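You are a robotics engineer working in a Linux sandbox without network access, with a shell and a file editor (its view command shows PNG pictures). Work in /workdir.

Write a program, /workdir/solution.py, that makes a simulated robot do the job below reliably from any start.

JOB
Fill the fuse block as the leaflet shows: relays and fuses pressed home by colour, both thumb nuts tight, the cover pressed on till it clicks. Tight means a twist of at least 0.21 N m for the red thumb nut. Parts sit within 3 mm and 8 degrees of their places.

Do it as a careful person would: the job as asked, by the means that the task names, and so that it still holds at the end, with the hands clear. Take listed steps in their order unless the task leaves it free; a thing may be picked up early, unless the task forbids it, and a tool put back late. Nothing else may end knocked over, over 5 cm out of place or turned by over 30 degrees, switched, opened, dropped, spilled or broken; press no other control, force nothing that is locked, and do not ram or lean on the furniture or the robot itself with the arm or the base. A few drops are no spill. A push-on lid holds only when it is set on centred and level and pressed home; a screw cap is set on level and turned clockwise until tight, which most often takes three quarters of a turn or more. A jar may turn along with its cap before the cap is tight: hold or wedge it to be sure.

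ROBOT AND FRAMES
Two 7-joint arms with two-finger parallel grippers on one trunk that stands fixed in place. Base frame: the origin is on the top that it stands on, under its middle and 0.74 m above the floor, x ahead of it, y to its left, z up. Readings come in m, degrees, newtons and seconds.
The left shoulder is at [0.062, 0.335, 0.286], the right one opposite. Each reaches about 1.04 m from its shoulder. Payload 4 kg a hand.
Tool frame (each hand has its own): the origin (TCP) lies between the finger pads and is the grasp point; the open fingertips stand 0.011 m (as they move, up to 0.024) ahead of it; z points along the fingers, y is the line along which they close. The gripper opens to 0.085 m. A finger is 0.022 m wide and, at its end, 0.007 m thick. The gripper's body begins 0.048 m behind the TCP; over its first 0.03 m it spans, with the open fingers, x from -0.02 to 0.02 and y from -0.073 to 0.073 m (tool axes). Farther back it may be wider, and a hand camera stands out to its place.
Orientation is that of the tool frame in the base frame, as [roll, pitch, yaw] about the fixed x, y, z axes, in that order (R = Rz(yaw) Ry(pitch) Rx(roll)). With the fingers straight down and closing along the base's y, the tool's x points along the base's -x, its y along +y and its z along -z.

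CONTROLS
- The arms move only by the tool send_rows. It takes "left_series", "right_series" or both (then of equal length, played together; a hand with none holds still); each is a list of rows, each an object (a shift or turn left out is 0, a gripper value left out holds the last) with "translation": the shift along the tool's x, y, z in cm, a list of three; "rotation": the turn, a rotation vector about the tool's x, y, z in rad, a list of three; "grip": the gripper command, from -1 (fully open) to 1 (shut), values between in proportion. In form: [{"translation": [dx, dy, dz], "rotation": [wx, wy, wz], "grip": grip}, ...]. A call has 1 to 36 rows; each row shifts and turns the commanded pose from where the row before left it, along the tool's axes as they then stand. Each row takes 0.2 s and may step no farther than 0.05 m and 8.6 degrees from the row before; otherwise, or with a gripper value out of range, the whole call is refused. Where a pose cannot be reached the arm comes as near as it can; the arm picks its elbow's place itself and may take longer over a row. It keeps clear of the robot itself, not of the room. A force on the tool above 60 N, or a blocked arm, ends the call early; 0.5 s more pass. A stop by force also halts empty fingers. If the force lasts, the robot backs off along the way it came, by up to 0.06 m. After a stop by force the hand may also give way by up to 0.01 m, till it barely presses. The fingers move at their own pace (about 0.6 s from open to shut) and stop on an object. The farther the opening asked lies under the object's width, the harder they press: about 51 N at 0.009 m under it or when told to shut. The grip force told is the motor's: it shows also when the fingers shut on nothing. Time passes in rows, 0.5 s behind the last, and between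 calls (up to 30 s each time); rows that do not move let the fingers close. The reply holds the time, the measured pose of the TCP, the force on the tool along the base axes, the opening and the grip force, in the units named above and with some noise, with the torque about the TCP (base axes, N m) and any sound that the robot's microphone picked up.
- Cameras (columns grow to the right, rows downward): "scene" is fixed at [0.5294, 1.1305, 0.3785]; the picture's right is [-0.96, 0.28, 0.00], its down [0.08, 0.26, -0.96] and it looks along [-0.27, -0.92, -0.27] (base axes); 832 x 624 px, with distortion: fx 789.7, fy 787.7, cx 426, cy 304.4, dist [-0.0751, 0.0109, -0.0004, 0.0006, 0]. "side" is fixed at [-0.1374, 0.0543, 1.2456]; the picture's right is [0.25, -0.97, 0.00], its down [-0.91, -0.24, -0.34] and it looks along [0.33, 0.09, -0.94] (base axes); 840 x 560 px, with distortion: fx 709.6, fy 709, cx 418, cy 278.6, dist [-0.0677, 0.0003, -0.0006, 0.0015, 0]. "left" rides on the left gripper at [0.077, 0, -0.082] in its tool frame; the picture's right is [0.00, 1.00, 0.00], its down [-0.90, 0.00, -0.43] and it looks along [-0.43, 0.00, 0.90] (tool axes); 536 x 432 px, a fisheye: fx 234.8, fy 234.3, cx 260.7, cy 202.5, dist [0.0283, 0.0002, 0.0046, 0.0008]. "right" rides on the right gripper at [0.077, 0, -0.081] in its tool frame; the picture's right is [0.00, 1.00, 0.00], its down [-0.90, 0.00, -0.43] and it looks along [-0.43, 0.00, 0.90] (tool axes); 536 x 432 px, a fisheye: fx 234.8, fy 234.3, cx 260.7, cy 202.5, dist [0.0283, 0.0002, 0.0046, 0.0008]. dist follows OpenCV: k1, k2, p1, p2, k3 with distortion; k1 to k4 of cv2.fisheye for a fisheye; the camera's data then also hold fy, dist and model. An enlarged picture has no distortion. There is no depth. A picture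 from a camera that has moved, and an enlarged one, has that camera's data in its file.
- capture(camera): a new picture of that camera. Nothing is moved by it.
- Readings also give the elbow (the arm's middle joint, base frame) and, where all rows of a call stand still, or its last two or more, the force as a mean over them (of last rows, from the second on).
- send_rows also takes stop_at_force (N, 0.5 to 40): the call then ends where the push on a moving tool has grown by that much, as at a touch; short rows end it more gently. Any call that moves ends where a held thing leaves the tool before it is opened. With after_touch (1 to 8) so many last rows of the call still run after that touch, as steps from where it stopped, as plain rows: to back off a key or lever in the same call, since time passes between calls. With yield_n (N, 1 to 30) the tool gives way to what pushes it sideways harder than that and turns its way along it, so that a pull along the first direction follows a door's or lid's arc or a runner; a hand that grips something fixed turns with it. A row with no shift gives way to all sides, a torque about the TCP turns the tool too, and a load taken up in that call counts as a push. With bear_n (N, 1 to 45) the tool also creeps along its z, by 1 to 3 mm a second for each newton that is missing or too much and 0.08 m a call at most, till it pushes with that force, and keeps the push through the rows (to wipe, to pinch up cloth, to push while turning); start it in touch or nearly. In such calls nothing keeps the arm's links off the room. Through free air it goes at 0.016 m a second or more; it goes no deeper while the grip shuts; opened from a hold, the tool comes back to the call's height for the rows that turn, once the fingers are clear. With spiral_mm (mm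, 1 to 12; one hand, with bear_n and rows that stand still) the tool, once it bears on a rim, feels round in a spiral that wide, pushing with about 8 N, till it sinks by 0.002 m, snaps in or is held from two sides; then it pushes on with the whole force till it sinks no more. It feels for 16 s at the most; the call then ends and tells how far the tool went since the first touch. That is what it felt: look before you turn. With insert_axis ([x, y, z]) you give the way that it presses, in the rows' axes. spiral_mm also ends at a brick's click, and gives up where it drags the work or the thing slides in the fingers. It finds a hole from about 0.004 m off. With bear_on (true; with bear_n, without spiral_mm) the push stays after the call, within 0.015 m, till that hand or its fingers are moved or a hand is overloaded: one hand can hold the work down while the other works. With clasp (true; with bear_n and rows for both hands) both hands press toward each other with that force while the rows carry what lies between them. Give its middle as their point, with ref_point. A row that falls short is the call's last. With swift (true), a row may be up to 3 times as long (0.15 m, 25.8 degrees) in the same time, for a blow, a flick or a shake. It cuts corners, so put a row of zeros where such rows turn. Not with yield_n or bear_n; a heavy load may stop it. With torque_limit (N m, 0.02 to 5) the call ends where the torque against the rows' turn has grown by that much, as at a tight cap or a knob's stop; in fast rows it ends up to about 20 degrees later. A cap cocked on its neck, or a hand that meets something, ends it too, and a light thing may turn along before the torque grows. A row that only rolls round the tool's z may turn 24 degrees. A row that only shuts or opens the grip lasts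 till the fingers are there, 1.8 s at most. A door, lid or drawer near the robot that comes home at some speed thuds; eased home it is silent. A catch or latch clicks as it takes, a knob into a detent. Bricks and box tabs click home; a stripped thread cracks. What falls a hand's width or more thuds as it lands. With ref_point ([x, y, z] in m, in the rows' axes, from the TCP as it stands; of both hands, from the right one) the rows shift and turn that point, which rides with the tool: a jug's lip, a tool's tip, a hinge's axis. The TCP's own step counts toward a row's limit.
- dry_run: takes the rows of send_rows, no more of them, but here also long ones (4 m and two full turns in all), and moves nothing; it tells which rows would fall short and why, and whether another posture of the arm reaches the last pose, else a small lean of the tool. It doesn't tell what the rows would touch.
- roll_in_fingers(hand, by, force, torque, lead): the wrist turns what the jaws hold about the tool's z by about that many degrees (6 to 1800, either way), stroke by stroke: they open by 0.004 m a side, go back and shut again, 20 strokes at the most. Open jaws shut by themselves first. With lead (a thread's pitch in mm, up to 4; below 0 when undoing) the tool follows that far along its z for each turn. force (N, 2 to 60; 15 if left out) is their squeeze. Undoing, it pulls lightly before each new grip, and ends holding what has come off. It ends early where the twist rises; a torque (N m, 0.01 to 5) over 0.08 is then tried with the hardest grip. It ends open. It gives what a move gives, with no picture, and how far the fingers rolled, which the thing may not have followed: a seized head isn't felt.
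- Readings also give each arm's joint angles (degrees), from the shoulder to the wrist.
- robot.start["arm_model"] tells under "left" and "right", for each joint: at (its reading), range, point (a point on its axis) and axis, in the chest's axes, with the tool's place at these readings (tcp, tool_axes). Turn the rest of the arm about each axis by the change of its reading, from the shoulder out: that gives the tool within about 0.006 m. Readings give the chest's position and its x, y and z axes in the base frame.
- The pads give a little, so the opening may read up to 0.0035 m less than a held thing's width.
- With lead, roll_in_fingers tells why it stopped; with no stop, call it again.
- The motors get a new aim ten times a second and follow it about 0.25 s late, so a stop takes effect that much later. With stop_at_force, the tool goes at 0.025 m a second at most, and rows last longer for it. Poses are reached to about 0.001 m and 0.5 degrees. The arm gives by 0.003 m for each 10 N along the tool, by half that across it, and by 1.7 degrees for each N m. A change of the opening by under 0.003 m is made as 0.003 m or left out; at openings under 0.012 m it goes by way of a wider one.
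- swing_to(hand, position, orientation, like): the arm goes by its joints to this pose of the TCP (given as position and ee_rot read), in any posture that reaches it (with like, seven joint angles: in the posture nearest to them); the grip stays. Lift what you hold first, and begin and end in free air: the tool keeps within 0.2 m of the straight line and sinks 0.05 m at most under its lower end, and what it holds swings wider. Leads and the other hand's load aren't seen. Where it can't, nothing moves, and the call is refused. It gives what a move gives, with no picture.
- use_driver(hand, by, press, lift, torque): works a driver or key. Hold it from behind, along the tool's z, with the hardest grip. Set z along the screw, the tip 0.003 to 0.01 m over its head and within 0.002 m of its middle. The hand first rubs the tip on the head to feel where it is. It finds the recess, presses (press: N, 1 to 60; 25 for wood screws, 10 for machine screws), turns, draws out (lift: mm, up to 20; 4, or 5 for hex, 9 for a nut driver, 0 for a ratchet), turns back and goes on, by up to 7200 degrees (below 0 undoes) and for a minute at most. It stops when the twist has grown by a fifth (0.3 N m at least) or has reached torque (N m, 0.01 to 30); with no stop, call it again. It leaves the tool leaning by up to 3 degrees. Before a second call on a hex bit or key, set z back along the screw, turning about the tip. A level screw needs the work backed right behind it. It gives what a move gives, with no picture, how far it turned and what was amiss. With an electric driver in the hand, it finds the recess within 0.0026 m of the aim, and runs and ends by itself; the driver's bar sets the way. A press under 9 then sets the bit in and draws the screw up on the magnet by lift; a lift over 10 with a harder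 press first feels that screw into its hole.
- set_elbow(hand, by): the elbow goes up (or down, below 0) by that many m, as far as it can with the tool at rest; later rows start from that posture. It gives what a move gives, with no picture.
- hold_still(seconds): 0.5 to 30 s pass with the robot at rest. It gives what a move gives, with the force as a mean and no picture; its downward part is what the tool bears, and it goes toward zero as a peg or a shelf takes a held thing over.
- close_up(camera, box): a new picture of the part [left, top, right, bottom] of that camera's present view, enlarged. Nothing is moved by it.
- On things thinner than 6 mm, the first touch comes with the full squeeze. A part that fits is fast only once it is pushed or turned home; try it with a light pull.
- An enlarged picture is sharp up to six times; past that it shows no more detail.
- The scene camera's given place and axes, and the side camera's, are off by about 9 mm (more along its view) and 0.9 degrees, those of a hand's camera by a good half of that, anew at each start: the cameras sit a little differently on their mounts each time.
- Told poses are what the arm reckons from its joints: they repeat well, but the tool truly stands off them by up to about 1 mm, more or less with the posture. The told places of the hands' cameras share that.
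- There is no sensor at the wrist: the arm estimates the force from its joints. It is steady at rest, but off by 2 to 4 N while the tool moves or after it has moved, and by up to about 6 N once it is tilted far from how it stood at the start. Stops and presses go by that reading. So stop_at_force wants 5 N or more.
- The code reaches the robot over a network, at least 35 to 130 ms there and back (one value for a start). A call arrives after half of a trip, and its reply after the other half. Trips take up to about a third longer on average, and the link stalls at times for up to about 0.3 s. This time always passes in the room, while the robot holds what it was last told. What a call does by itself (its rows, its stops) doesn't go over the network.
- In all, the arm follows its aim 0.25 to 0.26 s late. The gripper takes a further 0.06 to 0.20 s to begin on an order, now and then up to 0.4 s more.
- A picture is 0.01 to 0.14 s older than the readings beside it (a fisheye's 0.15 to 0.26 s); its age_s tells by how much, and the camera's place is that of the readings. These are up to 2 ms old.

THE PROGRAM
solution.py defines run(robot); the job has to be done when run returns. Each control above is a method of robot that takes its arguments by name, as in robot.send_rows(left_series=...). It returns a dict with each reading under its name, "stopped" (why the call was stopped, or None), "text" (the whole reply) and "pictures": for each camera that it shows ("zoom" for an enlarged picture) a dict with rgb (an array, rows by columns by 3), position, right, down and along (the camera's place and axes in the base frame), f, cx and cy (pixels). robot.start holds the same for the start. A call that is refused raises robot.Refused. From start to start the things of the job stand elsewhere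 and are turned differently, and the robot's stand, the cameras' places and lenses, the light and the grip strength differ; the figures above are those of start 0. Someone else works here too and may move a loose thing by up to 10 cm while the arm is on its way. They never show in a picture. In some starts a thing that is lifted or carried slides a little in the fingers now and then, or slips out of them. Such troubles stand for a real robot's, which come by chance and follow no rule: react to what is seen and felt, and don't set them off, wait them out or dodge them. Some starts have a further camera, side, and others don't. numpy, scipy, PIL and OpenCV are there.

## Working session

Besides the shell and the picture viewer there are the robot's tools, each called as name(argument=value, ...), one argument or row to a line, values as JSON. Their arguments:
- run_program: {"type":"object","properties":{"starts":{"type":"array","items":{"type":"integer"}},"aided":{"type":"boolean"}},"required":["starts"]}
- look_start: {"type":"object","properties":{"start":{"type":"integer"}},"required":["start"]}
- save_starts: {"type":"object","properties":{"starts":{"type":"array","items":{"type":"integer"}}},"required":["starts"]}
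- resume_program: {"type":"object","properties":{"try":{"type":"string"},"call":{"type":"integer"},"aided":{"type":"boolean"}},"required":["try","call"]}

Start 0 reads:
t: 0.0
left_position: [0.5419, 0.0388, 0.3105]
left_ee_rot: [180.0, 0.0, -180.0]
left_force: [0.0, 0.0, 0.0]
left_wrist_torque: [0.0, 0.0, 0.0]
left_opening: 0.0853
left_gripper_force: 0.0
left_joint angles: [21.9, 37.9, -20.7, 54.1, 12.5, 89.8, 141.4]
left_elbow: [0.2999, 0.2399, 0.6192]
right_position: [0.4263, -0.5359, 0.3541]
right_ee_rot: [-180.0, 0.0, 180.0]
right_force: [0.0, 0.0, 0.0]
right_wrist_torque: [0.0, 0.0, 0.0]
right_opening: 0.0853
right_gripper_force: 0.0
right_joint angles: [-0.1, 16.5, 40.9, 81.8, -10.8, 85.7, -139.4]
right_elbow: [0.1841, -0.3372, 0.6881]
chest position: [0.0, -0.0001, 0.2858]
chest axes: [[1.0, 0.0004, 0.0], [-0.0004, 1.0, 0.0], [0.0, 0.0, 1.0]]
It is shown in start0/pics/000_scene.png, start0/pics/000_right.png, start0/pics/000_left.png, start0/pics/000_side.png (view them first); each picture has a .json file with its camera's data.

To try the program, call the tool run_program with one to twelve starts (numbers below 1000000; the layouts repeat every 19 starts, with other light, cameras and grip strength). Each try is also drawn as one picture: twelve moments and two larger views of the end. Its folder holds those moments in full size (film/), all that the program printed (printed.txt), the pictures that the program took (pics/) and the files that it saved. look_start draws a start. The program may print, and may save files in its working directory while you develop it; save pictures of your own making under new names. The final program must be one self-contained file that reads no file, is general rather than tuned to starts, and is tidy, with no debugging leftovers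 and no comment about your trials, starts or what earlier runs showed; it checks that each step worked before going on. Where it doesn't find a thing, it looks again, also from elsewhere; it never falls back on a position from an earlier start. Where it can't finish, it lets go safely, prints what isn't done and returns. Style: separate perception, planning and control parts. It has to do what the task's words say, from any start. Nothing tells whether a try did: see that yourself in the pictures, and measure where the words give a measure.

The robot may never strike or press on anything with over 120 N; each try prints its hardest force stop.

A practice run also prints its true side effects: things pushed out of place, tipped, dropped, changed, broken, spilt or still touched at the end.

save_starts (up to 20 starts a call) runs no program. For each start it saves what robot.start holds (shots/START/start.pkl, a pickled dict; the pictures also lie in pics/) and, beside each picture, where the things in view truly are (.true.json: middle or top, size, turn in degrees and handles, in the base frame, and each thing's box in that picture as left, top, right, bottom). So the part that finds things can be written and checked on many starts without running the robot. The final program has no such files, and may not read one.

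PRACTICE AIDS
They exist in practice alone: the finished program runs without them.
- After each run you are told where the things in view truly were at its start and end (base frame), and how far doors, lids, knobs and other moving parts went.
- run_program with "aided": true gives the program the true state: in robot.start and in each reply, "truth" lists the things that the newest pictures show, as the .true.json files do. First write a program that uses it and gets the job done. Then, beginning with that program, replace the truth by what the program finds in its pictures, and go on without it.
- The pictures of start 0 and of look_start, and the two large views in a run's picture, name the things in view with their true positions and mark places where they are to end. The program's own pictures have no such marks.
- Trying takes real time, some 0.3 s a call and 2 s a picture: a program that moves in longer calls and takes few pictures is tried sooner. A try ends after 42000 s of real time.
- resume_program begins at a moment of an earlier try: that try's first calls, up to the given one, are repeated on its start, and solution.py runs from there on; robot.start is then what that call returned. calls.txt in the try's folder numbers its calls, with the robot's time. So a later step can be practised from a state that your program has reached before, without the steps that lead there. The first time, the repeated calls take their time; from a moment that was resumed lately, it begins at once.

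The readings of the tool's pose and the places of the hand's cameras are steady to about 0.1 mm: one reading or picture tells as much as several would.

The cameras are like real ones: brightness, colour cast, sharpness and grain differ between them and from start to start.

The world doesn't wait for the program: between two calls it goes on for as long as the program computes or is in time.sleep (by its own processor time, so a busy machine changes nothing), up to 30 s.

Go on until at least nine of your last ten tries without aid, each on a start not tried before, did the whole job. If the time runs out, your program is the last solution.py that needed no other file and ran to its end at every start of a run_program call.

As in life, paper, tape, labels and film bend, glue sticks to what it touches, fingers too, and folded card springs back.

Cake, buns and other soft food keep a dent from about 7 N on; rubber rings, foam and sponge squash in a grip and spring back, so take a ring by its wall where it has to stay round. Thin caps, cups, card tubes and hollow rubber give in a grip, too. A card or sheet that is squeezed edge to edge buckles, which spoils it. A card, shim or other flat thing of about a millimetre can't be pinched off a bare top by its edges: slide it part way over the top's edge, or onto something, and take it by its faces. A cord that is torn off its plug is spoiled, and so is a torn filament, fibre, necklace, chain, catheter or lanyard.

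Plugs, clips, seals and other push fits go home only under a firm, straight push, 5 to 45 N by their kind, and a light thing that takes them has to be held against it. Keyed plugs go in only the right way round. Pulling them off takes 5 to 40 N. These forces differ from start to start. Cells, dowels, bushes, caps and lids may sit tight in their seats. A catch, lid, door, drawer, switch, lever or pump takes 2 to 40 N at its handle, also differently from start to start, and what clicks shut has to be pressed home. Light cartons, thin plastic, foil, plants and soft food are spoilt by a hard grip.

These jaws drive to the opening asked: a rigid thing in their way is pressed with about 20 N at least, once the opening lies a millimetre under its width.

```bash
cd /workdir; ls -laR . | head -60; nproc; free -g; python3 -c "import numpy, scipy, cv2, PIL; print(numpy.__version__, scipy.__version__, cv2.__version__, PIL.__version__)"; python3 --version
```

```text
.:
total 16
drwxr-xr-x  4 agent agent 4096 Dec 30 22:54 .
drwxr-xr-x 22 root  root  4096 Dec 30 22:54 ..
drwxr-xr-x  2 agent agent 4096 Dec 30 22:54 pics
drwxr-xr-x  3 agent agent 4096 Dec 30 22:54 start0

./pics:
total 8
drwxr-xr-x 2 agent agent 4096 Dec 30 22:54 .
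drwxr-xr-x 4 agent agent 4096 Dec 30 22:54 ..

./start0:
total 12
drwxr-xr-x 3 agent agent 4096 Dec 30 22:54 .
drwxr-xr-x 4 agent agent 4096 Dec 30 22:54 ..
drwxr-xr-x 2 agent agent 4096 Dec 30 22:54 pics

./start0/pics:
total 1956
drwxr-xr-x 2 agent agent   4096 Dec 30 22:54 .
drwxr-xr-x 3 agent agent   4096 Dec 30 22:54 ..
-rw-r--r-- 1 agent agent    271 Jan  1  1970 000_left.json
-rw-r--r-- 1 agent agent 306119 Jan  1  1970 000_left.png
-rw-r--r-- 1 agent agent    268 Jan  1  1970 000_right.json
-rw-r--r-- 1 agent agent 339025 Jan  1  1970 000_right.png
-rw-r--r-- 1 agent agent    277 Jan  1  1970 000_scene.json
-rw-r--r-- 1 agent agent 609612 Jan  1  1970 000_scene.png
-rw-r--r-- 1 agent agent    277 Jan  1  1970 000_side.json
-rw-r--r-- 1 agent agent 718340 Jan  1  1970 000_side.png
2
               total        used        free      shared  buff/cache   available
Mem:               3           0           3           0           0           3
Swap:              0           0           0
2.3.5 1.16.1 4.12.0 12.3.0
Python 3.13.15
```

View /workdir/start0/pics/000_scene.png

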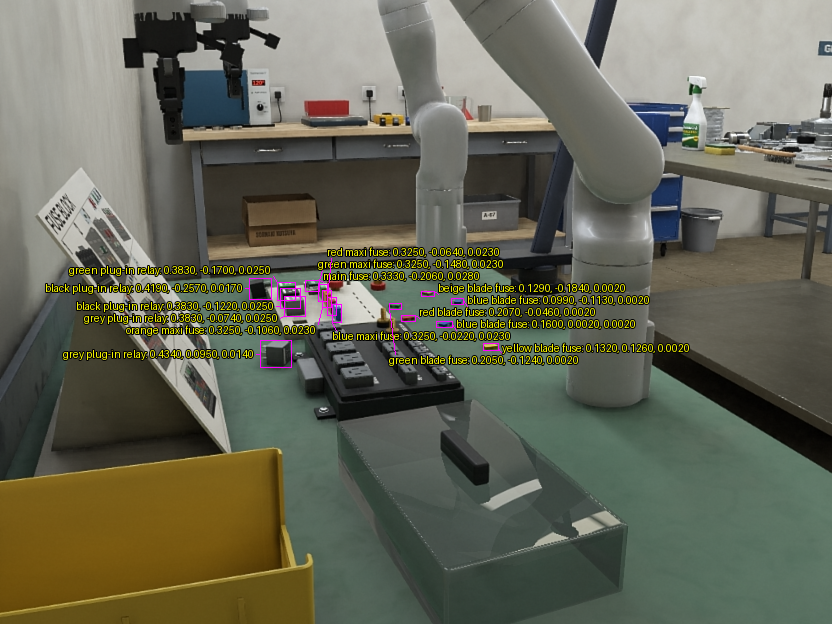

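View /workdir/start0/pics/000_right.png

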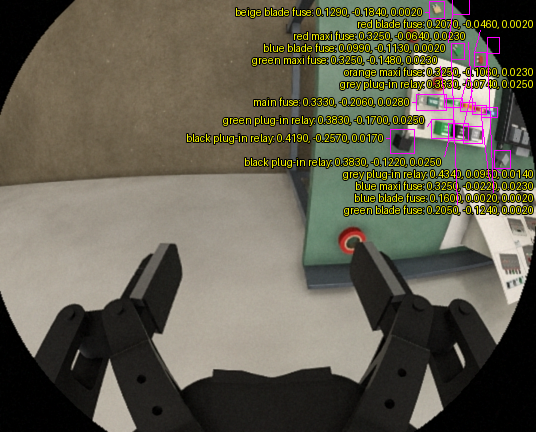

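View /workdir/start0/pics/000_left.png

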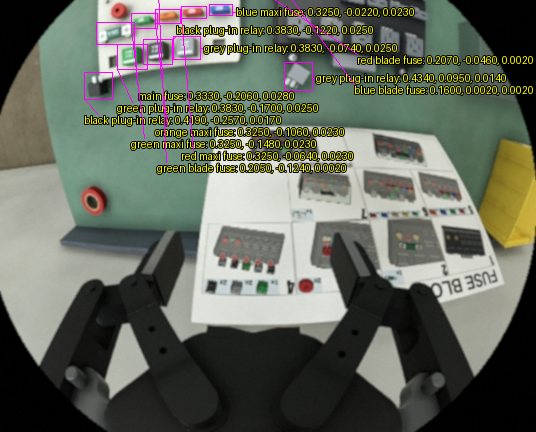

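View /workdir/start0/pics/000_side.png

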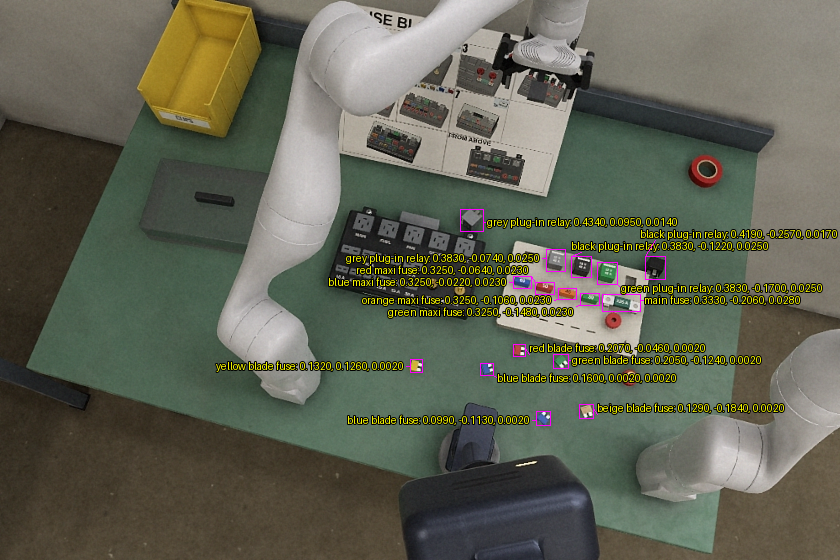

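save_starts(
  starts=[0,1,2,3,4,5,6,7,8,9,10,11,12,13,14,15,16,17,18],
)

```text
shots/0: start.pkl, pics/000_scene.true.json, pics/000_right.true.json, pics/000_left.true.json, pics/000_side.true.json
shots/1: start.pkl, pics/000_scene.true.json, pics/000_right.true.json, pics/000_left.true.json, pics/000_side.true.json
shots/2: start.pkl, pics/000_scene.true.json, pics/000_right.true.json, pics/000_left.true.json, pics/000_side.true.json
shots/3: start.pkl, pics/000_scene.true.json, pics/000_right.true.json, pics/000_left.true.json, pics/000_side.true.json
shots/4: start.pkl, pics/000_scene.true.json, pics/000_right.true.json, pics/000_left.true.json, pics/000_side.true.json
shots/5: start.pkl, pics/000_scene.true.json, pics/000_right.true.json, pics/000_left.true.json, pics/000_side.true.json
shots/6: start.pkl, pics/000_scene.true.json, pics/000_right.true.json, pics/000_left.true.json, pics/000_side.true.json
shots/7: start.pkl, pics/000_scene.true.json, pics/000_right.true.json, pics/000_left.true.json, pics/000_side.true.json
shots/8: start.pkl, pics/000_scene.true.json, pics/000_right.true.json, pics/000_left.true.json, pics/000_side.true.json
shots/9: start.pkl, pics/000_scene.true.json, pics/000_right.true.json, pics/000_left.true.json, pics/000_side.true.json
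shots/10: start.pkl, pics/000_scene.true.json, pics/000_right.true.json, pics/000_left.true.json, pics/000_side.true.json
shots/11: start.pkl, pics/000_scene.true.json, pics/000_right.true.json, pics/000_left.true.json, pics/000_side.true.json
shots/12: start.pkl, pics/000_scene.true.json, pics/000_right.true.json, pics/000_left.true.json, pics/000_side.true.json
shots/13: start.pkl, pics/000_scene.true.json, pics/000_right.true.json, pics/000_left.true.json, pics/000_side.true.json
shots/14: start.pkl, pics/000_scene.true.json, pics/000_right.true.json, pics/000_left.true.json, pics/000_side.true.json
shots/15: start.pkl, pics/000_scene.true.json, pics/000_right.true.json, pics/000_left.true.json, pics/000_side.true.json
shots/16: start.pkl, pics/000_scene.true.json, pics/000_right.true.json, pics/000_left.true.json, pics/000_side.true.json
shots/17: start.pkl, pics/000_scene.true.json, pics/000_right.true.json, pics/000_left.true.json, pics/000_side.true.json
shots/18: start.pkl, pics/000_scene.true.json, pics/000_right.true.json, pics/000_left.true.json, pics/000_side.true.json
```

```bash
cd /workdir; cat start0/pics/*.json; ls -R shots | head -40
```

```text
{"position": [0.4659, 0.0391, 0.3916], "right": [0.0003, 1.0, -0.0009], "down": [0.9035, 0.0001, 0.4288], "along": [0.4288, -0.0009, -0.9035], "f": 234.8, "cx": 260.7, "cy": 202.5, "fy": 234.3, "dist": [0.0283, 0.0002, 0.0046, 0.0008], "model": "fisheye", "age_s": 0.218}{"position": [0.3491, -0.535, 0.434], "right": [0.0003, 1.0, -0.001], "down": [0.9032, 0.0001, 0.4293], "along": [0.4293, -0.001, -0.9032], "f": 234.8, "cx": 260.7, "cy": 202.5, "fy": 234.3, "dist": [0.0283, 0.0002, 0.0046, 0.0008], "model": "fisheye", "age_s": 0.187}{"position": [0.5294, 1.1305, 0.3785], "right": [-0.9592, 0.2826, 0.0], "down":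 [0.0756, 0.2566, -0.9636], "along": [-0.2723, -0.9243, -0.2675], "f": 789.7, "cx": 426.0, "cy": 304.4, "fy": 787.7, "dist": [-0.0751, 0.0109, -0.0004, 0.0006, 0], "model": "radial", "age_s": 0.034}{"position": [-0.1374, 0.0543, 1.2456], "right": [0.2547, -0.967, 0.0], "down": [-0.9092, -0.2395, -0.3407], "along": [0.3295, 0.0868, -0.9402], "f": 709.6, "cx": 418.0, "cy": 278.6, "fy": 709.0, "dist": [-0.0677, 0.0003, -0.0006, 0.0015, 0], "model": "radial", "age_s": 0.042}shots:
0
1
10
11
12
13
14
15
16
17
18
2
3
4
5
6
7
8
9

shots/0:
pics
start.pkl

shots/0/pics:
000_left.json
000_left.png
000_left.true.json
000_right.json
000_right.png
000_right.true.json
000_scene.json
000_scene.png
000_scene.true.json
000_side.json
000_side.png
000_side.true.json

shots/1:
```

```bash
cd /workdir; cat shots/0/pics/000_side.true.json; echo; python3 -c "
import pickle
s=pickle.load(open('shots/0/start.pkl','rb'))
for k,v in s.items():
    if k=='pictures':
        for c,p in v.items(): print(c,{a:(b if a!='rgb' else b.shape) for a,b in p.items()})
    else: print(k, repr(v))
"
```

```text
{"time_s": 0.0, "things": [{"name": "main fuse", "centre": [0.333, -0.206, 0.028], "size": [0.068, 0.017, 0.011], "yaw": -90.0, "tilt": 0, "foot_top_z": [0.023, 0.034], "box": [602, 294, 640, 311]}, {"name": "black plug-in relay", "centre": [0.383, -0.122, 0.025], "size": [0.028, 0.028, 0.036], "yaw": -90.0, "tilt": 0, "foot_top_z": [0.007, 0.043], "box": [571, 256, 591, 277]}, {"name": "grey plug-in relay", "centre": [0.434, 0.095, 0.014], "size": [0.028, 0.028, 0.036], "yaw": -30.0, "tilt": 90, "foot_top_z": [0.0, 0.028], "box": [460, 209, 483, 231]}, {"name": "green plug-in relay", "centre": [0.383, -0.17, 0.025], "size": [0.028, 0.028, 0.036], "yaw": -90.0, "tilt": 0, "foot_top_z": [0.007, 0.043],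 "box": [597, 262, 617, 284]}, {"name": "black plug-in relay", "centre": [0.419, -0.257, 0.017], "size": [0.028, 0.028, 0.036], "yaw": -5.0, "tilt": 100, "foot_top_z": [0.0, 0.034], "box": [645, 256, 665, 279]}, {"name": "grey plug-in relay", "centre": [0.383, -0.074, 0.025], "size": [0.028, 0.028, 0.036], "yaw": -90.0, "tilt": 0, "foot_top_z": [0.007, 0.043], "box": [546, 249, 565, 271]}, {"name": "orange maxi fuse", "centre": [0.325, -0.106, 0.023], "size": [0.029, 0.009, 0.034], "yaw": -90.0, "tilt": 0, "foot_top_z": [0.006, 0.04], "box": [558, 288, 576, 299]}, {"name": "blue maxi fuse", "centre": [0.325, -0.022, 0.023], "size": [0.029, 0.009, 0.034], "yaw": -90.0, "tilt": 0, "foot_top_z": [0.006, 0.04], "box": [513, 276, 531, 288]}, {"name": "green maxi fuse", "centre": [0.325, -0.148, 0.023], "size": [0.029, 0.009, 0.034], "yaw": -90.0, "tilt": 0, "foot_top_z": [0.006, 0.04], "box": [580, 293, 599, 305]}, {"name": "red maxi fuse", "centre": [0.325, -0.064, 0.023], "size": [0.029, 0.009, 0.034], "yaw": -90.0, "tilt": 0, "foot_top_z": [0.006, 0.04], "box": [535, 282, 554, 294]}, {"name": "red blade fuse", "centre": [0.207, -0.046, 0.002], "size": [0.019, 0.005, 0.019], "yaw": -175.0, "tilt": 88, "foot_top_z": [0.0, 0.005], "box": [513, 344, 525, 356]}, {"name": "blue blade fuse", "centre": [0.16, 0.002, 0.002], "size": [0.019, 0.005, 0.019], "yaw": -151.0, "tilt": 88, "foot_top_z": [0.0, 0.005], "box": [480, 363, 493, 375]}, {"name": "beige blade fuse", "centre": [0.129, -0.184, 0.002], "size": [0.019, 0.005, 0.019], "yaw": 120.0, "tilt": 88, "foot_top_z": [0.0, 0.005], "box": [579, 404, 593, 418]}, {"name": "yellow blade fuse", "centre": [0.132, 0.126, 0.002], "size": [0.019, 0.005, 0.019], "yaw": 179.0, "tilt": 88, "foot_top_z": [0.0, 0.005], "box": [410, 359, 422,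 372]}, {"name": "blue blade fuse", "centre": [0.099, -0.113, 0.002], "size": [0.019, 0.005, 0.019], "yaw": -117.0, "tilt": 88, "foot_top_z": [0.0, 0.005], "box": [536, 411, 550, 425]}, {"name": "green blade fuse", "centre": [0.205, -0.124, 0.002], "size": [0.019, 0.005, 0.019], "yaw": 143.0, "tilt": 88, "foot_top_z": [0.0, 0.005], "box": [553, 354, 568, 368]}]}
stopped None
text 't: 0.0\nleft_position: [0.5419, 0.0388, 0.3105]\nleft_ee_rot: [180.0, 0.0, -180.0]\nleft_force: [0.0, 0.0, 0.0]\nleft_wrist_torque: [0.0, 0.0, 0.0]\nleft_opening: 0.0853\nleft_gripper_force: 0.0\nleft_joint angles: [21.9, 37.9, -20.7, 54.1, 12.5, 89.8, 141.4]\nleft_elbow: [0.2999, 0.2399, 0.6192]\nright_position: [0.4263, -0.5359, 0.3541]\nright_ee_rot: [-180.0, 0.0, 180.0]\nright_force: [0.0, 0.0, 0.0]\nright_wrist_torque: [0.0, 0.0, 0.0]\nright_opening: 0.0853\nright_gripper_force: 0.0\nright_joint angles: [-0.1, 16.5, 40.9, 81.8, -10.8, 85.7, -139.4]\nright_elbow: [0.1841, -0.3372, 0.6881]\nchest position: [0.0, -0.0001, 0.2858]\nchest axes: [[1.0, 0.0004, 0.0], [-0.0004, 1.0, 0.0], [0.0, 0.0, 1.0]]'
t 0.0
left_position [0.5419, 0.0388, 0.3105]
left_ee_rot [180.0, 0.0, -180.0]
left_force [0.0, 0.0, 0.0]
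left_wrist_torque [0.0, 0.0, 0.0]
left_opening 0.0853
left_gripper_force 0.0
left_joint angles [21.9, 37.9, -20.7, 54.1, 12.5, 89.8, 141.4]
left_elbow [0.2999, 0.2399, 0.6192]
right_position [0.4263, -0.5359, 0.3541]
right_ee_rot [-180.0, 0.0, 180.0]
right_force [0.0, 0.0, 0.0]
right_wrist_torque [0.0, 0.0, 0.0]
right_opening 0.0853
right_gripper_force 0.0
right_joint angles [-0.1, 16.5, 40.9, 81.8, -10.8, 85.7, -139.4]
right_elbow [0.1841, -0.3372, 0.6881]
chest position [0.0, -0.0001, 0.2858]
chest axes [[1.0, 0.0004, 0.0], [-0.0004, 1.0, 0.0], [0.0, 0.0, 1.0]]
scene {'position': array([0.5294, 1.1305, 0.3785]), 'right': array([-0.9592,  0.2826,  0.    ]), 'down': array([ 0.0756,  0.2566, -0.9636]), 'along': array([-0.2723, -0.9243, -0.2675]), 'f': 789.7, 'cx': 426.0, 'cy': 304.4, 'fy': 787.7, 'dist': array([-0.0751,  0.0109, -0.0004,  0.0006,  0.    ]), 'model': 'radial', 'age_s': 0.034, 'rgb': (624, 832, 3)}
right {'position': array([ 0.3491, -0.535 ,  0.434 ]), 'right': array([ 3.e-04,  1.e+00, -1.e-03]), 'down': array([9.032e-01, 1.000e-04, 4.293e-01]), 'along': array([ 0.4293, -0.001 , -0.9032]), 'f': 234.8, 'cx': 260.7, 'cy': 202.5, 'fy': 234.3, 'dist': array([0.0283, 0.0002, 0.0046, 0.0008]), 'model': 'fisheye', 'age_s': 0.187, 'rgb': (432, 536, 3)}
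left {'position': array([0.4659, 0.0391, 0.3916]), 'right': array([ 3.e-04,  1.e+00, -9.e-04]), 'down': array([9.035e-01, 1.000e-04, 4.288e-01]), 'along': array([ 4.288e-01, -9.000e-04, -9.035e-01]), 'f': 234.8, 'cx': 260.7, 'cy': 202.5, 'fy': 234.3, 'dist': array([0.0283, 0.0002, 0.0046, 0.0008]), 'model': 'fisheye', 'age_s': 0.218, 'rgb': (432, 536, 3)}
side {'position': array([-0.1374,  0.0543,  1.2456]), 'right': array([ 0.2547, -0.967 ,  0.    ]), 'down': array([-0.9092, -0.2395, -0.3407]), 'along': array([ 0.3295,  0.0868, -0.9402]), 'f': 709.6, 'cx': 418.0, 'cy': 278.6, 'fy': 709.0, 'dist': array([-0.0677,  0.0003, -0.0006,  0.0015,  0.    ]), 'model': 'radial', 'age_s': 0.042, 'rgb': (560, 840, 3)}
arm_model {'left': {'at': [21.92, 37.88, -20.69, 54.11, 12.54, 89.83, 141.44], 'range': [[-175.0, 175.0], [-126.0, 126.0], [-175.0, 175.0], [2.0, 145.0], [-175.0, 175.0], [-117.0, 117.0], [-175.0, 175.0]], 'point': [[0.06, 0.33, -0.1283], [0.062, 0.335, 0.0], [0.1842, 0.2927, 0.1661], [0.3002, 0.2396, 0.3335], [0.4593, 0.1049, 0.3344], [0.5421, 0.0387, 0.3341], [0.542, 0.0386, 0.1666]], 'axis': [[0.0, 0.0, -1.0], [0.3733, 0.9277, 0.0], [0.5696, -0.2292, 0.7893], [0.6079, 0.7639, -0.2169], [0.7821, -0.6231, -0.0027], [0.6231, 0.7821, 0.0003], [0.0003, 0.0001, -1.0]], 'slides': [False, False, False, False, False, False, False], 'tcp': [0.5421, 0.0386, 0.0246], 'tool_axes': [[-1.0, -0.0002, -0.0003], [-0.0002, 1.0, 0.0001], [0.0003, 0.0001, -1.0]]}, 'right': {'at': [-0.09, 16.5, 40.88, 81.76, -10.75, 85.67, -139.4], 'range': [[-175.0, 175.0], [-126.0, 126.0], [-175.0, 175.0], [2.0, 145.0], [-175.0, 175.0], [-117.0, 117.0], [-175.0, 175.0]], 'point': [[0.06, -0.33, -0.1283], [0.06, -0.3354, 0.0], [0.1197, -0.3418, 0.2018], [0.1835, -0.3371, 0.4023], [0.3453, -0.4676, 0.3855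], [0.4256, -0.5362, 0.3775], [0.4258, -0.5361, 0.21]], 'axis': [[0.0, 0.0, 1.0], [0.0016, 1.0, 0.0], [-0.284, 0.0004, -0.9588], [0.6287, 0.7551, -0.1859], [-0.7571, 0.6489, 0.0751], [0.6508, 0.7593, 0.0001], [-0.0004, 0.0002, 1.0]], 'slides': [False, False, False, False, False, False, False], 'tcp': [0.4259, -0.5361, 0.068], 'tool_axes': [[-1.0, -0.0001, -0.0004], [-0.0001, 1.0, -0.0002], [0.0004, -0.0002, -1.0]]}}
```

```bash
cd /workdir; for i in $(seq 0 18); do echo $i $(ls shots/$i/pics/*.png | xargs -n1 basename); done; python3 -c "
from PIL import Image
import os
ims=[Image.open(f'shots/{i}/pics/000_side.png') for i in range(19) if os.path.exists(f'shots/{i}/pics/000_side.png')]
print([i.size for i in ims])
ims=[Image.open(f'shots/{i}/pics/000_scene.png') for i in range(19)]
print([i.size for i in ims])
ims=[Image.open(f'shots/{i}/pics/000_left.png') for i in range(19)]
print([i.size for i in ims])
"
```

```text
0 000_left.png 000_right.png 000_scene.png 000_side.png
1 000_left.png 000_right.png 000_scene.png 000_side.png
2 000_left.png 000_right.png 000_scene.png 000_side.png
3 000_left.png 000_right.png 000_scene.png 000_side.png
4 000_left.png 000_right.png 000_scene.png 000_side.png
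5 000_left.png 000_right.png 000_scene.png 000_side.png
6 000_left.png 000_right.png 000_scene.png 000_side.png
7 000_left.png 000_right.png 000_scene.png 000_side.png
8 000_left.png 000_right.png 000_scene.png 000_side.png
9 000_left.png 000_right.png 000_scene.png 000_side.png
10 000_left.png 000_right.png 000_scene.png 000_side.png
11 000_left.png 000_right.png 000_scene.png 000_side.png
12 000_left.png 000_right.png 000_scene.png 000_side.png
13 000_left.png 000_right.png 000_scene.png 000_side.png
14 000_left.png 000_right.png 000_scene.png 000_side.png
15 000_left.png 000_right.png 000_scene.png 000_side.png
16 000_left.png 000_right.png 000_scene.png 000_side.png
17 000_left.png 000_right.png 000_scene.png 000_side.png
18 000_left.png 000_right.png 000_scene.png 000_side.png
[(840, 560), (840, 560), (840, 560), (840, 560), (840, 560), (840, 560), (840, 560), (840, 560), (840, 560), (840, 560), (840, 560), (840, 560), (840, 560), (840, 560), (840, 560), (840, 560), (840, 560), (840, 560), (840, 560)]
[(832, 624), (832, 624), (832, 624), (832, 624), (832, 624), (832, 624), (832, 624), (832, 624), (832, 624), (832, 624), (832, 624), (832, 624), (832, 624), (832, 624), (832, 624), (832, 624), (832, 624), (832, 624), (832, 624)]
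[(536, 432), (536, 432), (536, 432), (536, 432), (536, 432), (536, 432), (536, 432), (536, 432), (536, 432), (536, 432), (536, 432), (536, 432), (536, 432), (536, 432), (536, 432), (536, 432), (536, 432), (536, 432), (536, 432)]
```

```bash
cd /workdir; mkdir -p v; python3 -c "
from PIL import Image, ImageDraw
import os
for k,rng in enumerate([range(0,6),range(6,12),range(12,19)]):
    rows=(len(rng)+1)//2
    M=Image.new('RGB',(1680,560*rows))
    for j,i in enumerate(rng):
        im=Image.open(f'shots/{i}/pics/000_side.png').convert('RGB'); ImageDraw.Draw(im).text((5,5),str(i),fill='yellow')
        M.paste(im,((j%2)*840,(j//2)*560))
    M.save(f'v/side{k}.png')
"
```

```text
(no output)
```

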